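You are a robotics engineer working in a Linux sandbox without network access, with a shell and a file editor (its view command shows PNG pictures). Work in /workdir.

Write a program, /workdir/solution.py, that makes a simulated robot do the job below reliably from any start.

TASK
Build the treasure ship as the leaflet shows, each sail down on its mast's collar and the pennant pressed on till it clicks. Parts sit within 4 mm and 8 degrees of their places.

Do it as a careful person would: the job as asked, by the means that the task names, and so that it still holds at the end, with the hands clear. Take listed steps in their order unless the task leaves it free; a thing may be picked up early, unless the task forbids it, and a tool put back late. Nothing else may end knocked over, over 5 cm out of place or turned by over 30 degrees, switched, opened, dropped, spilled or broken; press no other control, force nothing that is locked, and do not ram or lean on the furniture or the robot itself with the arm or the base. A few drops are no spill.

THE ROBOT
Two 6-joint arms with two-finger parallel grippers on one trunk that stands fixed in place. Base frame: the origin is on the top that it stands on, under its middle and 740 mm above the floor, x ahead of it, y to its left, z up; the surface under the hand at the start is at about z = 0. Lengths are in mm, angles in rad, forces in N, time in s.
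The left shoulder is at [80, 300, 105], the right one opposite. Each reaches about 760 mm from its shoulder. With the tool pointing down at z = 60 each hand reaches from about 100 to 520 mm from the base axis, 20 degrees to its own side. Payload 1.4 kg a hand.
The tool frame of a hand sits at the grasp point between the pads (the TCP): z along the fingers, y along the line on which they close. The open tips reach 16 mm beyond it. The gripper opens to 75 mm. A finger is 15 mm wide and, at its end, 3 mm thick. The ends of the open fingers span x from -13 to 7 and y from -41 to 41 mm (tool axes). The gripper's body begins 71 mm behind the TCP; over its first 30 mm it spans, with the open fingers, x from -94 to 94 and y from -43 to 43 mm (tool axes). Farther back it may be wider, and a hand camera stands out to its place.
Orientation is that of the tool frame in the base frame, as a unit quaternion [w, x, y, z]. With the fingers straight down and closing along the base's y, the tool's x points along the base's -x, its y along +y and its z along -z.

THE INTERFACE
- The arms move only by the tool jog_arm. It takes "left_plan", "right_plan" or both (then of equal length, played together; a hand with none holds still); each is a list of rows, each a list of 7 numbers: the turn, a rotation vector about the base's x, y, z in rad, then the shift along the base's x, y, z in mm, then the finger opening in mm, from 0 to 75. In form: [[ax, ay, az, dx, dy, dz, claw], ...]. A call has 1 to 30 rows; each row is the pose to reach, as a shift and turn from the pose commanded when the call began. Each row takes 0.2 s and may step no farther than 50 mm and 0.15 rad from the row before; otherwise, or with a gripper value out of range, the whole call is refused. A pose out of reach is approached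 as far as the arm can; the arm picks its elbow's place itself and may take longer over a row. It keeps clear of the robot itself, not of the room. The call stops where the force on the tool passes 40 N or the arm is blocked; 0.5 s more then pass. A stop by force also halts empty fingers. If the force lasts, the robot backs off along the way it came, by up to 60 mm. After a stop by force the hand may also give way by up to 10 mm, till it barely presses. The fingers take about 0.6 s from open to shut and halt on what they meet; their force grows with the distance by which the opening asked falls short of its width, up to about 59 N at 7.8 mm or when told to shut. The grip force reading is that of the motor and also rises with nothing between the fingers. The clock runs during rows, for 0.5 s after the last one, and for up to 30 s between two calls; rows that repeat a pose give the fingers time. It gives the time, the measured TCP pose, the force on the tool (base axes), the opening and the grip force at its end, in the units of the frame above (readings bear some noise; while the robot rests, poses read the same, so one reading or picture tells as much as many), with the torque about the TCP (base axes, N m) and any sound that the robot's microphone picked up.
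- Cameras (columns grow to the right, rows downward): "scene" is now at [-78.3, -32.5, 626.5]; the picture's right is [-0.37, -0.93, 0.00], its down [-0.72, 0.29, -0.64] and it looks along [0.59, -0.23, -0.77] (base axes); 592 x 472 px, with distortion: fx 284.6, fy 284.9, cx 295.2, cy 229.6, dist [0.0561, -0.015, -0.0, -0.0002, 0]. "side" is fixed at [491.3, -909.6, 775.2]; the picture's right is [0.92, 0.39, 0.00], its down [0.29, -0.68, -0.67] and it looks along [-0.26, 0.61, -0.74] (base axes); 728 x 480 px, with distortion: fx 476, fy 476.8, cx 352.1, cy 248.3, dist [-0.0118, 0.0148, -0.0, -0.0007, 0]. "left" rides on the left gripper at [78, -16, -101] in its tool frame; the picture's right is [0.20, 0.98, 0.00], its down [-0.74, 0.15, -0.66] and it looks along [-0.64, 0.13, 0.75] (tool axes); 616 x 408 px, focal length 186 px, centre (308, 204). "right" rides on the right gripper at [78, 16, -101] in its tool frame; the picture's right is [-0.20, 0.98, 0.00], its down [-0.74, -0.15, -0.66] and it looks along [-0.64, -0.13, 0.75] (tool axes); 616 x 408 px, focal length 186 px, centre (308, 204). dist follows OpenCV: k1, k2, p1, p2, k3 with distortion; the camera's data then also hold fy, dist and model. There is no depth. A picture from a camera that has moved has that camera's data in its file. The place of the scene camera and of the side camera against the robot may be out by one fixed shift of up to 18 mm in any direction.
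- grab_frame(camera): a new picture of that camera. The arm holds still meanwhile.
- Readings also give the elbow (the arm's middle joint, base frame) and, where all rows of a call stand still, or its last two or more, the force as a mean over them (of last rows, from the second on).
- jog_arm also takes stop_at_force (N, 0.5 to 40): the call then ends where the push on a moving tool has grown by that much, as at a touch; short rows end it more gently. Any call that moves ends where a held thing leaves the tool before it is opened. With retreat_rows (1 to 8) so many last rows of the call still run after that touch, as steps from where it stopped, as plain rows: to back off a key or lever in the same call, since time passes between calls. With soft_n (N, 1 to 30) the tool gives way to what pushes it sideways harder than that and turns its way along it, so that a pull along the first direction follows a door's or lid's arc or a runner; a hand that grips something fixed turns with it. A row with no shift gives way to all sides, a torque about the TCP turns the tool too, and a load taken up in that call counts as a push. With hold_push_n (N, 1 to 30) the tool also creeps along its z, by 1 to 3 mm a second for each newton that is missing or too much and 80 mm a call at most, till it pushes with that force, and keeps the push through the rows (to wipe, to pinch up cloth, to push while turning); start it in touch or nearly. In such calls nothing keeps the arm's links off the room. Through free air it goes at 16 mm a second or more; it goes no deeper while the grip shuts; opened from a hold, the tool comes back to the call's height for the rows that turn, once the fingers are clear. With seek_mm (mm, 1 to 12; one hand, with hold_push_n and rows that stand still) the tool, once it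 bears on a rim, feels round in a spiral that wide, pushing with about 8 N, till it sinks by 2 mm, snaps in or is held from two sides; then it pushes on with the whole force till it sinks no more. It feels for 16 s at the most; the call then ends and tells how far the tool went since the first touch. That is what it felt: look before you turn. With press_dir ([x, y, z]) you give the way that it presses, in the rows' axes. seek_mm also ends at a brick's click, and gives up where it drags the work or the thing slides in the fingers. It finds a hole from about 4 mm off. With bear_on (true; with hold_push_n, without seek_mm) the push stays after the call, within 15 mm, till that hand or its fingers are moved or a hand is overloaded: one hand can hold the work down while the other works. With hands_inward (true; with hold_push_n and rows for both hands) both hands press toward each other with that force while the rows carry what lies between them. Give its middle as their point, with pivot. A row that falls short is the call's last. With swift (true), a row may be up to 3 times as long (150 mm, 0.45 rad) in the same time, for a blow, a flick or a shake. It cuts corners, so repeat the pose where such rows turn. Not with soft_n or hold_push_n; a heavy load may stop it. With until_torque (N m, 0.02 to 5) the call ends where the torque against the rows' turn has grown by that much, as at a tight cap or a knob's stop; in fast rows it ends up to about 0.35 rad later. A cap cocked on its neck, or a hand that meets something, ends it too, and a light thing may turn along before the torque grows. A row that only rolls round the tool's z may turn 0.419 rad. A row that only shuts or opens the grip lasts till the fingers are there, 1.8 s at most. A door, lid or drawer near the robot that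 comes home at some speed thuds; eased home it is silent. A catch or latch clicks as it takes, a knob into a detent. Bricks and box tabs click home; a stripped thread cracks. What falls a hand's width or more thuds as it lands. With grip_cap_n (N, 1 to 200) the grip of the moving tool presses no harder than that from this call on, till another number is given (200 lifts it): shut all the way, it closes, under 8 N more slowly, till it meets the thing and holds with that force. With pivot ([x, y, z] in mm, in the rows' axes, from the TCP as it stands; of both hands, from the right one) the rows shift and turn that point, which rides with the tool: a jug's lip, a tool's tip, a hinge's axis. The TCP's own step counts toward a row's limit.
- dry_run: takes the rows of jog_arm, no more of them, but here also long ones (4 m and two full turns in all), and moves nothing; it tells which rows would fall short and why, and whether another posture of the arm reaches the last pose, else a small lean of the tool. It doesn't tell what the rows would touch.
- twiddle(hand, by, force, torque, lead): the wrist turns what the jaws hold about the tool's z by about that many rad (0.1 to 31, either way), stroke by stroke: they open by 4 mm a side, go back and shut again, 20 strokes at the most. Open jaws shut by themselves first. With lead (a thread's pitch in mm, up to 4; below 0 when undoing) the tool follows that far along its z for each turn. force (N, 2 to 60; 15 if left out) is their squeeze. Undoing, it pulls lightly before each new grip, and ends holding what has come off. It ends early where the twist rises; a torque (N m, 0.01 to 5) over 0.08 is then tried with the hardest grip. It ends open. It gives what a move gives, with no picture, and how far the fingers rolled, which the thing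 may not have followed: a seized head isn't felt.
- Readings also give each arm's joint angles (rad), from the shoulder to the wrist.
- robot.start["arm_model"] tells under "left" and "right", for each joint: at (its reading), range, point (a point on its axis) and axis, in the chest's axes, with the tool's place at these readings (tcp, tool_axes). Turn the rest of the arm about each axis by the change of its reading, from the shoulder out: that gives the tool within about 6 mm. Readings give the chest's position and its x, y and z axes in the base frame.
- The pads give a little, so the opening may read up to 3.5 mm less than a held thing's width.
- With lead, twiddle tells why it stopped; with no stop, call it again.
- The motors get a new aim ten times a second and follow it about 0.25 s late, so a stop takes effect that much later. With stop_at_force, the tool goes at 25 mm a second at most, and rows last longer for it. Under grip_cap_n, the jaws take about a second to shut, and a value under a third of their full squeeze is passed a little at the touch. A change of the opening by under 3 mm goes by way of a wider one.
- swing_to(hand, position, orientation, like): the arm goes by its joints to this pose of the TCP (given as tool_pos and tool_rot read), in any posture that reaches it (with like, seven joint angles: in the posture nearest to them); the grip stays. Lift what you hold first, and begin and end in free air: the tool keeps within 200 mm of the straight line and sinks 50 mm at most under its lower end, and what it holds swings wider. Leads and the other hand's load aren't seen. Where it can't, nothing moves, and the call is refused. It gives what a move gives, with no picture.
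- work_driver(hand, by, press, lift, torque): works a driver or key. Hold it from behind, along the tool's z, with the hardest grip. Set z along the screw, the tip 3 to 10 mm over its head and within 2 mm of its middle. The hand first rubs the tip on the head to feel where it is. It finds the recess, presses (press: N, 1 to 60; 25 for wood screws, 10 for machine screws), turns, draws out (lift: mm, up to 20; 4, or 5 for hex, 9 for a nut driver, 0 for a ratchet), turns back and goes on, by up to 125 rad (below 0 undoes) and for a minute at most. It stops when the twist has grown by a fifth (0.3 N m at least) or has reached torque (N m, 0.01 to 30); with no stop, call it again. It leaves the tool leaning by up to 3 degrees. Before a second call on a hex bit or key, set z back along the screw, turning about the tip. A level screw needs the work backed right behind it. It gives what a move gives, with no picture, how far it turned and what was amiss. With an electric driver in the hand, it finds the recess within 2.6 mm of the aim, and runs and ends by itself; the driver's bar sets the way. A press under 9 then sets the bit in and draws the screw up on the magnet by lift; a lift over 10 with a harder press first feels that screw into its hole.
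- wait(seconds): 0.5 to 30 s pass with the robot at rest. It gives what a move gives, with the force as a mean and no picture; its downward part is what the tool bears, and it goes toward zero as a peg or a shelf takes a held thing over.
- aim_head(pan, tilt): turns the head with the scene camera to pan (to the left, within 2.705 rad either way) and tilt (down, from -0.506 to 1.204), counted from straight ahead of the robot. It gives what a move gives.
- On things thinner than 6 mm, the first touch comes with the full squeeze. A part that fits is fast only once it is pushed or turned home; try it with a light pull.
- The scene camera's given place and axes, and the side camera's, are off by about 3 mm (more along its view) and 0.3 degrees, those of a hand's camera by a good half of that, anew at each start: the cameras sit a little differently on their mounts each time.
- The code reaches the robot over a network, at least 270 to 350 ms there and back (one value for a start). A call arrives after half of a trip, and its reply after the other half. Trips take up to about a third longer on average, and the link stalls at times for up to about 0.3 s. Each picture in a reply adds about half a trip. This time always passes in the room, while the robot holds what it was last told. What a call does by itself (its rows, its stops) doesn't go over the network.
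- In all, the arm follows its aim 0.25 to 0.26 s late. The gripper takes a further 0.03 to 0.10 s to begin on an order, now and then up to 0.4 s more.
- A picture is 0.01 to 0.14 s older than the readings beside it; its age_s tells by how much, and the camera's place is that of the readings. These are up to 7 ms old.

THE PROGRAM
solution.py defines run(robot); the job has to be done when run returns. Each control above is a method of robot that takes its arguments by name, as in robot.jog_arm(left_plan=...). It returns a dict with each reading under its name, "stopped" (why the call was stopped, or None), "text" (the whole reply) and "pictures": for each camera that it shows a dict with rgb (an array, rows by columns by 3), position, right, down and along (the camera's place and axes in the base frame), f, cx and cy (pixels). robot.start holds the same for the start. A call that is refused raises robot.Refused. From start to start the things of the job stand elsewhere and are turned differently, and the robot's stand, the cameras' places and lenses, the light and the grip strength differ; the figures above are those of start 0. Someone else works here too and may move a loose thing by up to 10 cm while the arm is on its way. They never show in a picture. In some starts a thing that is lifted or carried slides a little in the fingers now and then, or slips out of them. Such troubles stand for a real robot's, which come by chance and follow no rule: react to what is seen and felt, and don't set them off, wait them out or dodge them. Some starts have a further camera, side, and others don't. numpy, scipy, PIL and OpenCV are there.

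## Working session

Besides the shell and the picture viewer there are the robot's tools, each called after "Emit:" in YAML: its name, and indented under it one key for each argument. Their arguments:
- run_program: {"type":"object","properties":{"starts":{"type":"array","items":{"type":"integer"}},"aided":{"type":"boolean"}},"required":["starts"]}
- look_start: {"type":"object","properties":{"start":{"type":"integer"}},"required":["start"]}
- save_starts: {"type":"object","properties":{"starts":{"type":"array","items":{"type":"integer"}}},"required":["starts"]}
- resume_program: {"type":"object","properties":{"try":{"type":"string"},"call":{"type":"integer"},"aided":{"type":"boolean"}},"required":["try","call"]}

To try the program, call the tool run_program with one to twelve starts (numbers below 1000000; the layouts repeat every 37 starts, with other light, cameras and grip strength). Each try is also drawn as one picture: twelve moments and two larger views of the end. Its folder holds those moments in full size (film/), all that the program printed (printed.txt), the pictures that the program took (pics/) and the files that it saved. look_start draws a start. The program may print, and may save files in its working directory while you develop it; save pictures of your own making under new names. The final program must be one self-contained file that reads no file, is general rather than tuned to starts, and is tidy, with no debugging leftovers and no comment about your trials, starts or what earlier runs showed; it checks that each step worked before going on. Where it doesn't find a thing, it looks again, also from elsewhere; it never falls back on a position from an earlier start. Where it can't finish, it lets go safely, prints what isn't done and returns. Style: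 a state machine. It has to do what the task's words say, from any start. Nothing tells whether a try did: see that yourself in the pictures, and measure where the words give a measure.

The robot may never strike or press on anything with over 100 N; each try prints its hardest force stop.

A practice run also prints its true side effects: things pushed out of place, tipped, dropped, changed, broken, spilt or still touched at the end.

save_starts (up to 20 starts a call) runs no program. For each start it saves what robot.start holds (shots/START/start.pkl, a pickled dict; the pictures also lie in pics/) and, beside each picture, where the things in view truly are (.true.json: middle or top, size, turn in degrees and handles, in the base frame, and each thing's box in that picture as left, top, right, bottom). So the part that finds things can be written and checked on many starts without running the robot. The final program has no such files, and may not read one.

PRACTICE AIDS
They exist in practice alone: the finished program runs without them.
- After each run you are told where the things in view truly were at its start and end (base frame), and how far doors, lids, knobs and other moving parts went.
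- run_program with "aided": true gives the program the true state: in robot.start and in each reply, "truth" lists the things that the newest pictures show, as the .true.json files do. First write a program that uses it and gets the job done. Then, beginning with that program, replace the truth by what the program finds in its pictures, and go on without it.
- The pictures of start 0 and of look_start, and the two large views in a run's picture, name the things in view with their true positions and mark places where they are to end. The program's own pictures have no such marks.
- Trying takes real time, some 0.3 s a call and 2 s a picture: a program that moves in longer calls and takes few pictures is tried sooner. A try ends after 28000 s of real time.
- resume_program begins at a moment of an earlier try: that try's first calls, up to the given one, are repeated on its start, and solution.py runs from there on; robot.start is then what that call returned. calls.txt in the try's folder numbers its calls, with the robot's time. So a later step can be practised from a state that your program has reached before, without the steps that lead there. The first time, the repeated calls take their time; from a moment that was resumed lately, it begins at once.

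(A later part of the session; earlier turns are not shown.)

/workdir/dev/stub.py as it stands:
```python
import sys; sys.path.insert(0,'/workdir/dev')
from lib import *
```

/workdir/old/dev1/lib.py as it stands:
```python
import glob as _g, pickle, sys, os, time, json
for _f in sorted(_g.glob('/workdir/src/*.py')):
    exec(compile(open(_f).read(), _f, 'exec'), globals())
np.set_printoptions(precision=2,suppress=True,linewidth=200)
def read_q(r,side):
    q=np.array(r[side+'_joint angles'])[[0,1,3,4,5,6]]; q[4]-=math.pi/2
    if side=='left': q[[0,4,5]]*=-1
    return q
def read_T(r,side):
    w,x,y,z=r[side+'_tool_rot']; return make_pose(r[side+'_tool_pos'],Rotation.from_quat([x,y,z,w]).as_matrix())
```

```bash
cd /workdir && cp dev/stub.py solution.py && cat dev/lib.py && cat dev/hooks.py && cat lg
```

```text
import os
os.environ.setdefault('OMP_NUM_THREADS','1');os.environ.setdefault('OPENBLAS_NUM_THREADS','1')
import glob as _g, pickle, sys, time, json
for _f in sorted(_g.glob('/workdir/src/*.py'))+['/workdir/dev/hooks.py']:
    exec(compile(open(_f).read(), _f, 'exec'), globals())
KINDS={k.name:k for k in list(globals().values()) if isinstance(k,Kind)}
def read_q(r,side):
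    q=np.array(r[side+'_joint angles'])[[0,1,3,4,5,6]]; q[4]-=math.pi/2
    if side=='left': q[[0,4,5]]*=-1
    return q
def read_T(r,side):
    w,x,y,z=r[side+'_tool_rot']; return make_pose(r[side+'_tool_pos'],Rotation.from_quat([x,y,z,w]).as_matrix())
# dev hooks, exec'd after src
import time as _time, pickle as _pickle
np.set_printoptions(precision=1,suppress=True,linewidth=200)
DEV_CAP=850
DEV=dict(share={},t=0,n=0,truth=[],pic=0,t0=_time.time())
def note(*a):
    with open('log.txt','a') as f: print('%d/%.0f'%(DEV['n'],DEV['t']),*[round(float(x),2) if isinstance(x,(float,np.floating)) else x for x in a],file=f)
def dd(a,b): return difference(a,b)*[1,1,1,1/DEG,1/DEG,1/DEG]
class Spy:
    def __init__(s,r): s._r=r;s.start=r.start;s.Refused=r.Refused
    def __getattr__(s,n):
        def f(**k):
            assert DEV['n']<DEV_CAP,'cap'
            r=getattr(s._r,n)(**k);DEV['n']+=1;DEV['t']=r.get('time_s',DEV['t'])
            if 'left_tool_pos' in r: DEV['last']=r
            if n=='grab_frame': DEV['truth']=r.get('truth',[]);DEV['picture']=r['pictures'][k['camera']]
            for t in r['text'].split('\n'):
                if t and t!='taken' and not t.startswith(('left_','right_','time_s','chest','head pan','stops so far')) and t!='done' and 'allow a turn' not in t: note('TEXT',t[:200])
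            return r
        return f
_TN={'hull':('ship hull',0,0,29),'short mast':('short mast',0,0,73),'tall mast':('tall mast',0,0,100),'small sail':('small sail',-16.5,1.2,37),'large sail':('large sail',-27.1,.95,50),'cabin':('ship cabin',0,0,14),'roof':('cabin roof',0,0,13),'chest':('treasure chest',0,0,14.5),'barrel':('barrel',0,0,15),'rudder':('rudder',-13.5,0,28),'pennant':('masthead pennant',-13.2,0,13),'rigging tray':('ship rigging tray',0,0,13),'cargo tray':('ship cargo tray',0,0,12),'leaflet':('treasure ship leaflet',0,0,133)}
def truth_of(th):
    nm,*c=_TN[th.kind.name];c=apply(th.pose,c);L=[t for t in DEV['truth'] if t['name']==nm]
    if not L: return ''
    t=min(L,key=lambda t:norm(t['centre']-c));per=360/th.kind.folds
    return 'e%.1f,%.1f,%.1f y%.0f t%.0f/%.0f z%.0f'%(*(c-t['centre']),(heading(th.pose)/DEG-t['yaw']+per/2)%per-per/2 if per>20 else 0,lean(th.pose)/DEG,t['tilt'],t['foot_top_z'][0])
def dev_look(rig,arm,view,found):
    things,found=list(found),list(found.values())
    note('look',arm.side[0] if arm else 's',*['| %s %.2f%s %s'%(t.kind.name,q,{1.:'*',6.:'**'}.get(DEV['share'].pop(t,0),''),truth_of(t) if 'tray' not in t.kind.name else '') for t,q in zip(things,found) if q==q or t.kind.pinches])
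    if arm: view.pose=arm.camera.pose
    import os;os.makedirs('looks',exist_ok=True)
    _pickle.dump(dict(pic={**DEV['picture'],'rgb':cv2.imencode('.png',DEV['picture']['rgb'])[1]},truth=DEV['truth'],pose=view.pose,tool=arm and arm.tool.pose,width=arm and arm.width,all=[(t.kind.name,t.pose) for t in rig.things],things=[(t.kind.name,t.pose,q) for t,q in zip(things,found)]),open('looks/%d.pkl'%DEV['n'],'wb'))
def dev_suspect(tag,s,score):
    th=Thing(s.kind);th.local=s.pose
    if s.odds>0 and score!=0:
        with open('suspects.txt','a') as f: print(DEV['n'],tag,s.kind.name,'|%.2f %.2f|'%(s.odds,score or 0),th.middle.round(),truth_of(th),file=f)
def dev_move(m):
    t=[m.source@m.grasp,m.target@m.grasp]
    note('===== move',m.thing.kind.name,m.arm.side,'cost %.1f'%m.cost,'w',m.width,'at',m.grasp[:3,3],m.grasp[:3,2],'pitch',[round(180-lean(a)/DEG) for a in t],'from',m.source[:3,3].round(),'LAST' if m.last else 'to',m.target[:3,3].round(),round(heading(m.target)/DEG))
def _consts():
    ks=[k for k in list(globals().values()) if isinstance(k,Kind)]
    return {**{'k'+k.name:k for k in ks},**{'s'+k.name:k.shape for k in ks},**{'p'+s.name:s for s in STEPS}}
def dev_save(job,state):
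    import os;os.makedirs('states',exist_ok=True);ids={id(v):k for k,v in _consts().items()}
    class P(_pickle.Pickler):
        def persistent_id(s,o): return 'robot' if isinstance(o,Spy) else ids.get(id(o))
    with open('states/%d.pkl'%DEV['n'],'wb') as f: P(f).dump((job,state.__name__))
def dev_load(path,robot=None):
    c={**_consts(),'robot':robot}
    class U(_pickle.Unpickler):
        def persistent_load(s,k): return c[k]
    return U(open(path,'rb')).load()
Setback.__reduce__=lambda s:(Setback.__new__,(type(s),),s.__dict__)
def dev_resume(robot,path):
    import os
    job,state=dev_load(path,Spy(robot));DEV['n']=int(os.path.basename(path)[:-4]);job.survey=getattr(job,state);job.run()
def dev_end(job):
    for n,t in job.fitted.items(): note('END',n,dd(t.local,shift([s for s in STEPS if s.name==n][0].seat)))
    print(DEV['n'],round(_time.time()-DEV['t0']),round(_time.process_time()),__import__("resource").getrusage(0).ru_maxrss//1000)

_run=run
def run(robot):
    try: _run(robot)
    except AssertionError as e: print('cut off:',e)
#!/bin/bash
# lg RUN_START from to [pattern]
d=runs/${1%_*}_start${1#*_}
awk -F/ -v a=$2 -v b=$3 '$1>=a && $1<=b' /workdir/$d/log.txt | grep -v "stops so far" | grep -E "${4:-.}" | sed 's/rigging tray/rig/; s/cargo tray/cargo/; s/  */ /g' | cut -c1-${W:-190}
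```

```bash
cd /workdir && cat src/85_handling.py src/90_job.py
```

```text
# --------------------------------------------------------------------------
# Handling: taking a part, fitting it, laying it down, swinging it round a mast.
# --------------------------------------------------------------------------

GRIP = 32.0
POISE, LAG = 5.5, 4.2  # Heights in mm: over an entry while lining up, and behind the command once a part bears on something.
FEELERS = ((0, 0), (0, 0), (1, 0), (-1, 0), (0, 1), (0, -1), (2, 0), (-2, 0), (3, 0), (-3, 0))  # Along and across the line of sight.


def has_strayed(thing, pose):
    return norm(apply(thing.pose, thing.shape.corners) - apply(pose, thing.shape.corners)).max() > 16


def back_off(rig, arm):
    rig.glide(arm, arm.tool.pose @ shift(0, 0, -STAND_OFF), 8)


def let_go(rig, arm):
    arm.held = None
    rig.set_fingers(arm, opening_for(arm.width, PLAY_TO_LEAVE))
    back_off(rig, arm)


def take(rig, move, rise):
    arm, thing, planned = move.arm, move.thing, move.thing.pose
    grasp = inverse(planned) @ move.source @ move.grasp
    arm.opening = opening_for(move.width, PLAY_TO_TAKE)
    rig.reach(arm, thing.pose @ grasp @ shift(0, 0, -STAND_OFF))
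    if not rig.look(arm, thing)[0] >= SEEN:
        raise Unseen(thing)
    rig.check_landmarks()
    if has_strayed(thing, planned):
        raise Setback(f"the {thing.kind.name} has moved")
    standing_off = arm.tool.pose
    try:
        for back in (STAND_OFF - 8, 22, 0, 0, 0):
            if rig.settle(arm, thing.pose @ grasp @ shift(0, 0, -back), thing)[0] < SEEN - 0.12 or has_strayed(thing, planned):
                raise Unseen(thing)
            error = (inverse(arm.tool.pose) @ thing.pose @ grasp)[:3, 3]
            if norm(error) < 1.7:
                break
    except Setback as setback:
        rig.glide(arm, standing_off, 60 if isinstance(setback, Blocked) else 8)
        raise
    rig.set_fingers(arm, 0, grip_cap_n=GRIP)
    note("grasp", error, arm.width, move.width)  # dev
    if arm.width < max(1.0, move.width - 3.5) or arm.width > move.width + 3:
        rig.set_fingers(arm, opening_for(max(move.width, arm.width), PLAY_TO_TAKE))
        back_off(rig, arm)
        raise Dropped(thing)
    thing.local = thing.local @ grasp @ inverse(move.grasp)
    rig.note_held(thing, arm, move.grasp)
    rig.look(arm, thing)
    rig.glide(arm, shift(0, 0, rise + 4) @ arm.tool.pose, 6)
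    rig.look(arm, thing)
    note("in hand", dd(thing.local, inverse(move.grasp)), arm.width)  # dev


def lower(rig, arm, seat, heights):
    """Lower a held part through heights over a seat till it bears on something; gives its height then."""
    thing = arm.held
    for height in heights:
        rig.glide(arm, shift(0, 0, height) @ seat @ inverse(thing.local), 3.5, WIGGLE)
        reached = thing.pose[2, 3] - seat[2, 3]
        note("lower", height, dd(thing.pose, seat))  # dev
        if reached - height > LAG:
            break
    return reached


class Fitting:
    """Puts a held part into its seat: lines it up by sight, feels whether it goes in, and tries beside if it doesn't."""

    def __init__(self, rig, arm, step, hull, bearer, yaw):
        self.rig, self.arm, self.thing, self.step, self.hull, self.bearer = rig, arm, arm.held, step, hull, bearer
        self.seat = shift(step.seat) @ turn(2, yaw)

    def line(self, entry, aside):
        """The pose at the foot of the upright line on which the part passes an entry, so far aside."""
        first = self.step.entries[0]
        if entry == first:
            return shift(aside - first * Z) @ self.bearer.pose @ self.seat @ shift(first * Z)
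        pose = self.hull.pose @ shift(self.bearer.local[:3, 3]) @ self.seat
        return nudged(pose, np.r_[0, 0, 0, np.cross(Z, aside) / (first - entry)])

    def poise(self, height, entry, aside):
        for _ in range(3):
            pose = shift(0, 0, height) @ self.line(entry, aside) @ inverse(self.thing.local)
            seen = self.rig.settle(self.arm, pose, self.hull, self.bearer, self.thing)
            for thing, quality, least in zip((self.hull, self.bearer), seen, (SEEN - 0.05, SEEN - 0.15)):
                if quality < least:
                    raise Unseen(thing)
            if self.arm.grip.unsure:
                self.look_across()
            error = difference(self.thing.pose, self.line(entry, aside))
            note("poise", height, error[:3], error[3:] / DEG)  # dev
            if norm(error[:2]) < (0.9 if height < entry + 10 else 3) and norm(error[3:]) < 1.5 * DEG:
                return

    def checkpoints(self, entry):
        """The heights at which to feel whether the part is still going down, till just over the next entry."""
        end = next((lower_entry + POISE for lower_entry in self.step.entries if lower_entry < entry), None)
        heights = [entry - 7] + list(np.arange(entry - 14, (end or 0) + 3, -18))
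        return heights + ([end] if end else [-6, -12])

    def look_across(self):
        """Let the other hand's camera see how the part sits in the fingers."""
        rig, arm, thing, other = self.rig, self.arm, self.thing, self.rig.other(self.arm)
        grip = arm.grip = arm.grip._replace(unsure=False)
        try:
            point_camera_at(rig, thing.shape, thing.pose, arms=[other], ignored=[thing], used=[arm.camera.pose[:3, 3]])
        except Setback:
            return
        arm.grip = grip._replace(doubt=grip.doubt + 0.5 * thing.play)
        own, across = (rig.look(looker, self.hull, self.bearer, thing)[2] for looker in (arm, other))
        arm.grip = Grip(thing.local, rig.belief.own_doubt(thing), False) if across >= SEEN else grip
        note("ACROSS", dd(arm.grip.local, grip.local))  # dev
        thing.local = arm.grip.local
        rig.park(other)
        if across < SEEN - 0.1 and not own > SEEN + 0.1:
            raise Setback(f"the {thing.kind.name} isn't held as it should be")

    def tow(self):
        """If something lies under the rudder's blade, draw the hull ahead by the post; tells whether it did."""
        rig, arm, hull, thing = self.rig, self.arm, self.hull, self.thing
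        ahead, start, ways = hull.pose[:3, 0], shift(0, 0, 9) @ hull.pose @ self.seat, np.arange(0, 33, 3)
        blades = carried(shift(np.outer(ways, ahead)) @ hull.pose @ self.seat, np.insert(RUDDER.shape.points, 3, 2.5, axis=1))
        clear = shape_gaps(blades, rig.bodies(hull, *(other for other in rig.things if other.parent is not World))).min(1) > 0
        if clear[0] or not clear.any():
            return False
        needed, pull, moved = ways[clear.argmax()], 0, 0
        while moved < needed and pull < moved + 32:
            rig.glide(arm, shift(pull * ahead) @ start @ inverse(thing.local), 2.5, WIGGLE)
            moved, pull = max(apply(inverse(start) @ thing.pose, 20 * Z)[0] - 1.5, 0), pull + 5
        rig.glide(arm, shift(moved * ahead) @ start @ inverse(thing.local), 2.5, WIGGLE)
        hull.local = shift(moved * ahead) @ hull.local
        rig.belief.loosen(hull, 0.3 * hull.play)
        rig.look(arm, hull, thing)
        note("TOWED", needed, moved, pull)  # dev
        return True

    def has_clicked(self):
        return any(sound in self.rig.heard for sound in ("snap", "click"))

    def passes(self, entry):
        """Try to get the part past an entry, and after the last one home."""
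        rig, arm, heights = self.rig, self.arm, self.checkpoints(entry)
        for attempt, (ahead, across) in enumerate(FEELERS):
            sight = unit(apply(self.line(entry, np.zeros(3)), self.step.clear * Z) - arm.camera.pose[:3, 3])
            forth = unit(sight * (1, 1, 0))
            aside = 1.5 * (ahead * forth + across * np.cross(Z, forth))
            self.poise(entry + POISE, entry, aside)
            reached = lower(rig, arm, self.line(entry, aside), heights)
            if self.thing.kind is RUDDER and self.hull.kind is HULL and 3.5 < reached < entry - 6 and self.tow():
                reached = lower(rig, arm, self.line(entry, aside), heights[1:])
            if self.thing.kind is PENNANT:
                for newtons in (5, 9, 14):
                    if not self.has_clicked() and -7 < reached < entry - 3:
                        rig.press(arm, newtons)
                if self.has_clicked():
                    return True
            elif -7 < reached < max(heights[-1] + POISE + 4, min(entry / 2, 6)):
                return True
            note("BLOCKED", reached, entry)  # dev
            arm.grip = arm.grip._replace(unsure=attempt % 6 == 0)
            rig.glide(arm, shift(0, 0, entry + POISE + 3 - reached) @ arm.tool.pose, 5)
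        return False

    def run(self):
        rig, arm, step, centred = self.rig, self.arm, self.step, np.zeros(3)
        rig.reach(arm, shift(0, 0, step.clear + HOVER) @ self.line(step.entries[0], centred) @ inverse(self.thing.local))
        if not rig.look(arm, self.hull, self.bearer, self.thing)[2] >= SEEN:
            arm.grip = arm.grip._replace(unsure=True)
        self.poise(step.clear + HOVER - 3, step.entries[0], centred)
        rig.heard = ""
        if not all(self.passes(entry) for entry in step.entries):
            raise Setback(f"the {step.name} doesn't go in", weight=2)
        rig.press(arm, 0)
        rig.note_seated(self.thing, self.bearer, shift(step.seat) if self.thing.kind in MASTS else self.seat)


def lay_down(rig, arm, pose):
    thing = arm.held
    if rig.stand_at(thing.kind, pose):
        tray, stand, _ = rig.stand_at(thing.kind, pose)
        Fitting(rig, arm, stand, tray, tray, heading(pose) - heading(tray.pose)).run()
        rig.note_resting(thing, thing.pose)
    else:
        rig.reach(arm, shift(0, 0, LIFT) @ pose @ inverse(thing.local))
        rig.look(arm, thing)
        rig.settle(arm, shift(0, 0, HOVER) @ pose @ inverse(thing.local), thing)
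        lower(rig, arm, pose, (2, -5, -10))
        rig.press(arm, 0)
        rig.note_resting(thing, shift(*(thing.pose - pose)[:2, 3], 0) @ pose)
    let_go(rig, arm)
    if not rig.look(arm, thing)[0] >= SEEN:
        raise Unseen(thing)


def set_down_here(rig, arm):
    """The last resort: lower a part onto whatever lies under it, and let go."""
    thing = arm.held
    height = apply(thing.pose, thing.shape.corners)[:, 2].min()
    lower(rig, arm, shift(0, 0, -height) @ thing.pose, np.arange(height - 8, -16, -8))
    rig.note_resting(thing, thing.pose)
    let_go(rig, arm)


def swing(rig, thing, stroke):
    """Push a sail or the pennant round its mast, the last bit by sight."""
    arm, way, goal = stroke.arm, np.sign(stroke.angle), heading(thing.local) + stroke.angle
    rig.set_fingers(arm, 0)
    rig.reach(arm, stroke_tools(thing.pose, stroke.axes, stroke.point, -way * RUN_UP) @ shift(0, 0, -STAND_OFF))
    if rig.look(arm, thing.parent, thing)[1] < SEEN:
        raise Unseen(thing)
    for back in (STAND_OFF / 2, 0):
        rig.settle(arm, stroke_tools(thing.pose, stroke.axes, stroke.point, -way * RUN_UP) @ shift(0, 0, -back), thing.parent, thing)
    start, pushed = thing.pose, -RUN_UP
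    further = RUN_UP + way * wrap(goal - heading(thing.local)) - 8 * DEG
    for _ in range(6):
        angles = np.linspace(pushed, pushed + further, int(abs(further) / STROKE_STEP) + 2)[1:]
        rig.play(arm, [arm.aim_for(tool) for tool in stroke_tools(start, stroke.axes, stroke.point, way * angles)])
        thing.local = thing.local @ turn(2, way * (max(angles[-1], 0) - max(pushed, 0)))
        rig.belief.loosen(thing, thing.play)
        seen = rig.look(arm, thing.parent, thing)[1]
        pushed, further = angles[-1], min(way * wrap(goal - heading(thing.local)), 10 * DEG)
        note("swung", pushed / DEG, heading(thing.local) / DEG)  # dev
        if further < 1.5 * DEG or not seen >= SEEN or pushed > abs(stroke.angle) + 15 * DEG:
            break
    rig.glide(arm, stroke_tools(start, stroke.axes, stroke.point, way * max(pushed - RUN_UP, -RUN_UP)), 4)
    back_off(rig, arm)
# --------------------------------------------------------------------------
# The job, as a state machine: each state does its work and returns the next one.
# --------------------------------------------------------------------------


class Shipwright:
    MOST_SETBACKS, MOST_MOVES, MOST_REVIEWS = 7, 14, 3
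    TRUE_TO = 3.5 * DEG

    def __init__(self, robot):
        self.rig, self.hull, self.missing, self.loose = Rig(robot), None, [], []
        self.fitted, self.checked = {}, set()  # By the step's name: the part in its seat, and whether it was seen to be right.
        self.step, self.seat, self.move, self.setback = None, None, None, None
        self.shunned, self.refuges = [], []  # The grasps, and the places to lay a part down, that have been tried.
        self.setbacks, self.moves, self.reviews = Counter(), Counter(), 0

    def run(self):
        state = self.survey
        while state:
            try:
                note("STATE", state.__name__, self.step and self.step.name)  # dev
                dev_save(self, state)  # dev
                state = state()
            except (Setback, self.rig.robot.Refused) as setback:
                print(f"{state.__name__}: {setback}")
                note("SETBACK", setback)  # dev
                self.setback = setback if isinstance(setback, Setback) else Setback(str(setback))
                self.setbacks[self.step] += self.setback.weight
                hopeless = self.hull is None or self.setbacks[self.step] > self.MOST_SETBACKS + 6
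                state = self.finish if hopeless else self.recover

    # The states.

    def survey(self):
        self.missing = survey(self.rig)
        self.hull = next((thing for thing in self.rig.things if thing.kind is HULL), None)
        self.loose = [thing for thing in self.rig.things if thing.kind.vanes or thing.kind in MASTS]
        return self.choose if self.hull else self.finish

    def gather(self):
        """Before building, bring out a part that no hand would get at past the masts."""
        thing = self.loose[-1]
        self.step = [step for step in STEPS if step.kind is thing.kind][-1]
        self.moves[self.step] += 1
        if thing in self.rig.things and self.moves[self.step] <= 4:
            self.move = plan_early_move(self.rig, thing, self.step, self.hull, self.shunned)
            if self.move:
                dev_move(self.move)  # dev
                return self.fetch
        self.loose.pop()
        return self.choose

    def choose(self):
        if self.loose:
            return self.gather
        step = next((step for step in STEPS if step.name not in self.checked and self.is_open(step)), None)
        if step is not self.step:
            self.step, self.shunned = step, []
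        if step is None:
            return self.review
        if step.name in self.fitted:
            return self.check
        parts = [thing for thing in self.rig.things if thing.kind is step.kind and thing not in self.fitted.values()]
        if not parts:
            return self.search
        self.moves[step] += 1
        self.seat = self.bearer(step).pose @ shift(step.seat)
        self.move = plan_move(self.rig, parts, step, self.seat, self.shunned)
        dev_move(self.move)  # dev
        return self.fetch

    def search(self):
        Search(self.rig, self.missing, fallen=True).run(24)
        if not any(thing.kind is self.step.kind and thing not in self.fitted.values() for thing in self.rig.things):
            raise Setback(f"the {self.step.name} isn't found", weight=4)
        return self.choose

    def fetch(self):
        move = self.move
        self.shunned.append(move.source @ move.grasp)
        take(self.rig, move, LIFT if move.thing.parent is World else self.step.clear + HOVER)
        return self.fit if move.last else self.lay_down

    def lay_down(self):
        lay_down(self.rig, self.move.arm, self.move.target)
        self.shunned = []
        return self.choose

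    def fit(self):
        move, bearer = self.move, self.bearer(self.step)
        yaw = heading(inverse(self.seat) @ move.target)
        Fitting(self.rig, move.arm, self.step, self.hull, bearer, yaw).run()
        self.fitted[self.step.name], self.shunned = move.thing, []
        let_go(self.rig, move.arm)
        return self.check

    def check(self):
        thing = self.fitted[self.step.name]
        if not self.is_seen(thing):
            raise Unseen(thing)
        if not self.is_seated(self.step):
            self.rig.note_seated(thing, thing.parent, shift(self.step.seat) @ turn(2, heading(thing.local)))
            if not self.is_seen(thing, elsewhere=True):
                raise Unseen(thing)
        if not self.is_seated(self.step):
            self.undo(thing)
            raise Setback(f"the {self.step.name} doesn't sit right")
        if not self.is_true(thing):
            return self.trim
        self.checked.add(self.step.name)
        return self.choose

    def trim(self):
        thing = self.fitted[self.step.name]
        self.moves[self.step] += 1
        stroke = plan_stroke(self.rig, thing, self.shunned)
        if stroke:
            self.shunned.append(stroke.axes)
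            swing(self.rig, thing, stroke)
            self.shunned = []
        elif self.is_true(thing, 1.8):
            self.checked.add(self.step.name)
        else:
            self.undo(thing)
            raise Setback(f"no hand gets at the {self.step.name} to swing it")
        return self.choose

    def review(self):
        """Look the ship over from two sides; whatever is in doubt is checked again."""
        self.reviews += 1
        things, seen, used = list(self.fitted.values()), set(), []
        points = np.vstack([apply(thing.pose, thing.shape.skin[::30]) for thing in things + [self.hull]])
        for _ in range(2):
            arm = point_camera(self.rig, points, np.ones(len(points)), 280, used=used)
            seen.update(thing for thing, quality in zip(things, self.rig.look(arm, self.hull, *things)[1:]) if quality >= SEEN)
            used.append(arm.camera.pose[:3, 3])
        doubtful = {step.name for step in STEPS if step.name in self.checked
                    and not (self.fitted[step.name] in seen and self.is_seated(step) and self.is_true(self.fitted[step.name], 1.4))}
        note("doubtful", doubtful)  # dev
        self.checked -= doubtful
        return self.choose if doubtful and self.reviews < self.MOST_REVIEWS else self.finish

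    def recover(self):
        """Get the hands clear and empty, and look for whatever went missing."""
        rig, lost = self.rig, self.setback.thing
        holder = next((arm for arm in rig.arms.values() if arm.held), None)
        if holder:
            self.draw_out(holder)
        for thing, quality in list(rig.landmarks.items()):
            if thing is lost or quality < GONE:
                find_fixture_again(rig, thing)
        if holder and lost in rig.landmarks and self.move.last and self.setbacks[self.step] < 3:
            return self.fit
        if holder:
            self.put_aside(holder)
        if lost and lost not in rig.landmarks and (isinstance(self.setback, Lost) or not self.is_seen(lost)):
            self.seek(lost)
        return self.choose

    def finish(self):
        rig = self.rig
        for arm, action in itertools.product(rig.arms.values(), (self.draw_out, self.put_aside, functools.partial(set_down_here, rig))):
            with contextlib.suppress(Setback, rig.robot.Refused):
                if arm.held:
                    action(arm)
        for arm in rig.arms.values():
            with contextlib.suppress(Setback, rig.robot.Refused):
                rig.park(arm)
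        undone = [step.name for step in STEPS if step.name not in self.checked]
        print("Not done: " + ", ".join(undone) if undone else "The ship is built.")
        dev_end(self)  # dev

    # What the states share.

    def bearer(self, step):
        return self.fitted.get(step.bearer) if step.bearer else self.hull

    def is_open(self, step):
        return self.bearer(step) and self.setbacks[step] <= self.MOST_SETBACKS and self.moves[step] <= self.MOST_MOVES

    def is_seated(self, step):
        local = self.fitted[step.name].local
        return norm(local[:3, 3] - step.seat) < 4 and lean(local) < 7 * DEG

    def is_true(self, thing, leniency=1.0):
        return not thing.kind.vanes or abs(heading(thing.local)) < self.TRUE_TO * leniency

    def is_seen(self, thing, elsewhere=False):
        """Whether a thing is where it should be, as seen from here or else from other places."""
        rig, watched = self.rig, [other for other in (thing.parent, thing) if other in self.rig.things]
        arm = min(rig.arms.values(), key=lambda arm: norm(arm.tool.pose[:3, 3] - thing.middle))
        used = [arm.camera.pose[:3, 3]] * elsewhere
        for _ in range(3):
            if used or norm(arm.tool.pose[:3, 3] - thing.middle) > 200:
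                arm = point_camera_at(rig, thing.shape, thing.pose, ignored=[thing], used=used)
            if rig.look(arm, *watched)[-1] >= SEEN:
                return True
            used.append(arm.camera.pose[:3, 3])
        return False

    def undo(self, thing):
        """Take the step that fitted this part as not done, and those that build on it."""
        for name, other in list(self.fitted.items()):
            if thing in (other, other.parent):
                del self.fitted[name]
                self.checked.discard(name)

    def seek(self, thing):
        """Look for a thing around where it was last known to be."""
        self.undo(thing)
        self.rig.things.remove(thing)
        self.missing.append(thing)
        self.shunned = []
        Search(self.rig, self.missing, fallen=True, around=thing.middle).run(9)

    def draw_out(self, arm):
        """Lift what an arm holds clear of the place where it was to go."""
        step, above = self.step, self.move.target[:3, 3] + LIFT * Z
        if self.move.last:
            above = apply(self.bearer(step).pose, step.seat) + (step.clear + HOVER) * Z
        way = above - arm.held.pose[:3, 3]
        if way[2] > 0 and norm(way[:2]) < 25:
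            self.rig.glide(arm, shift(way * Z) @ arm.tool.pose, 6)

    def put_aside(self, arm):
        """Lay down what an arm holds, at a place that hasn't been tried in vain."""
        pose = place_to_leave(self.rig, arm, self.move.source, self.refuges)
        self.refuges.append(pose)
        lay_down(self.rig, arm, pose)
        self.refuges = []


def run(robot):
    robot = Spy(robot)  # dev
    Shipwright(robot).run()
```

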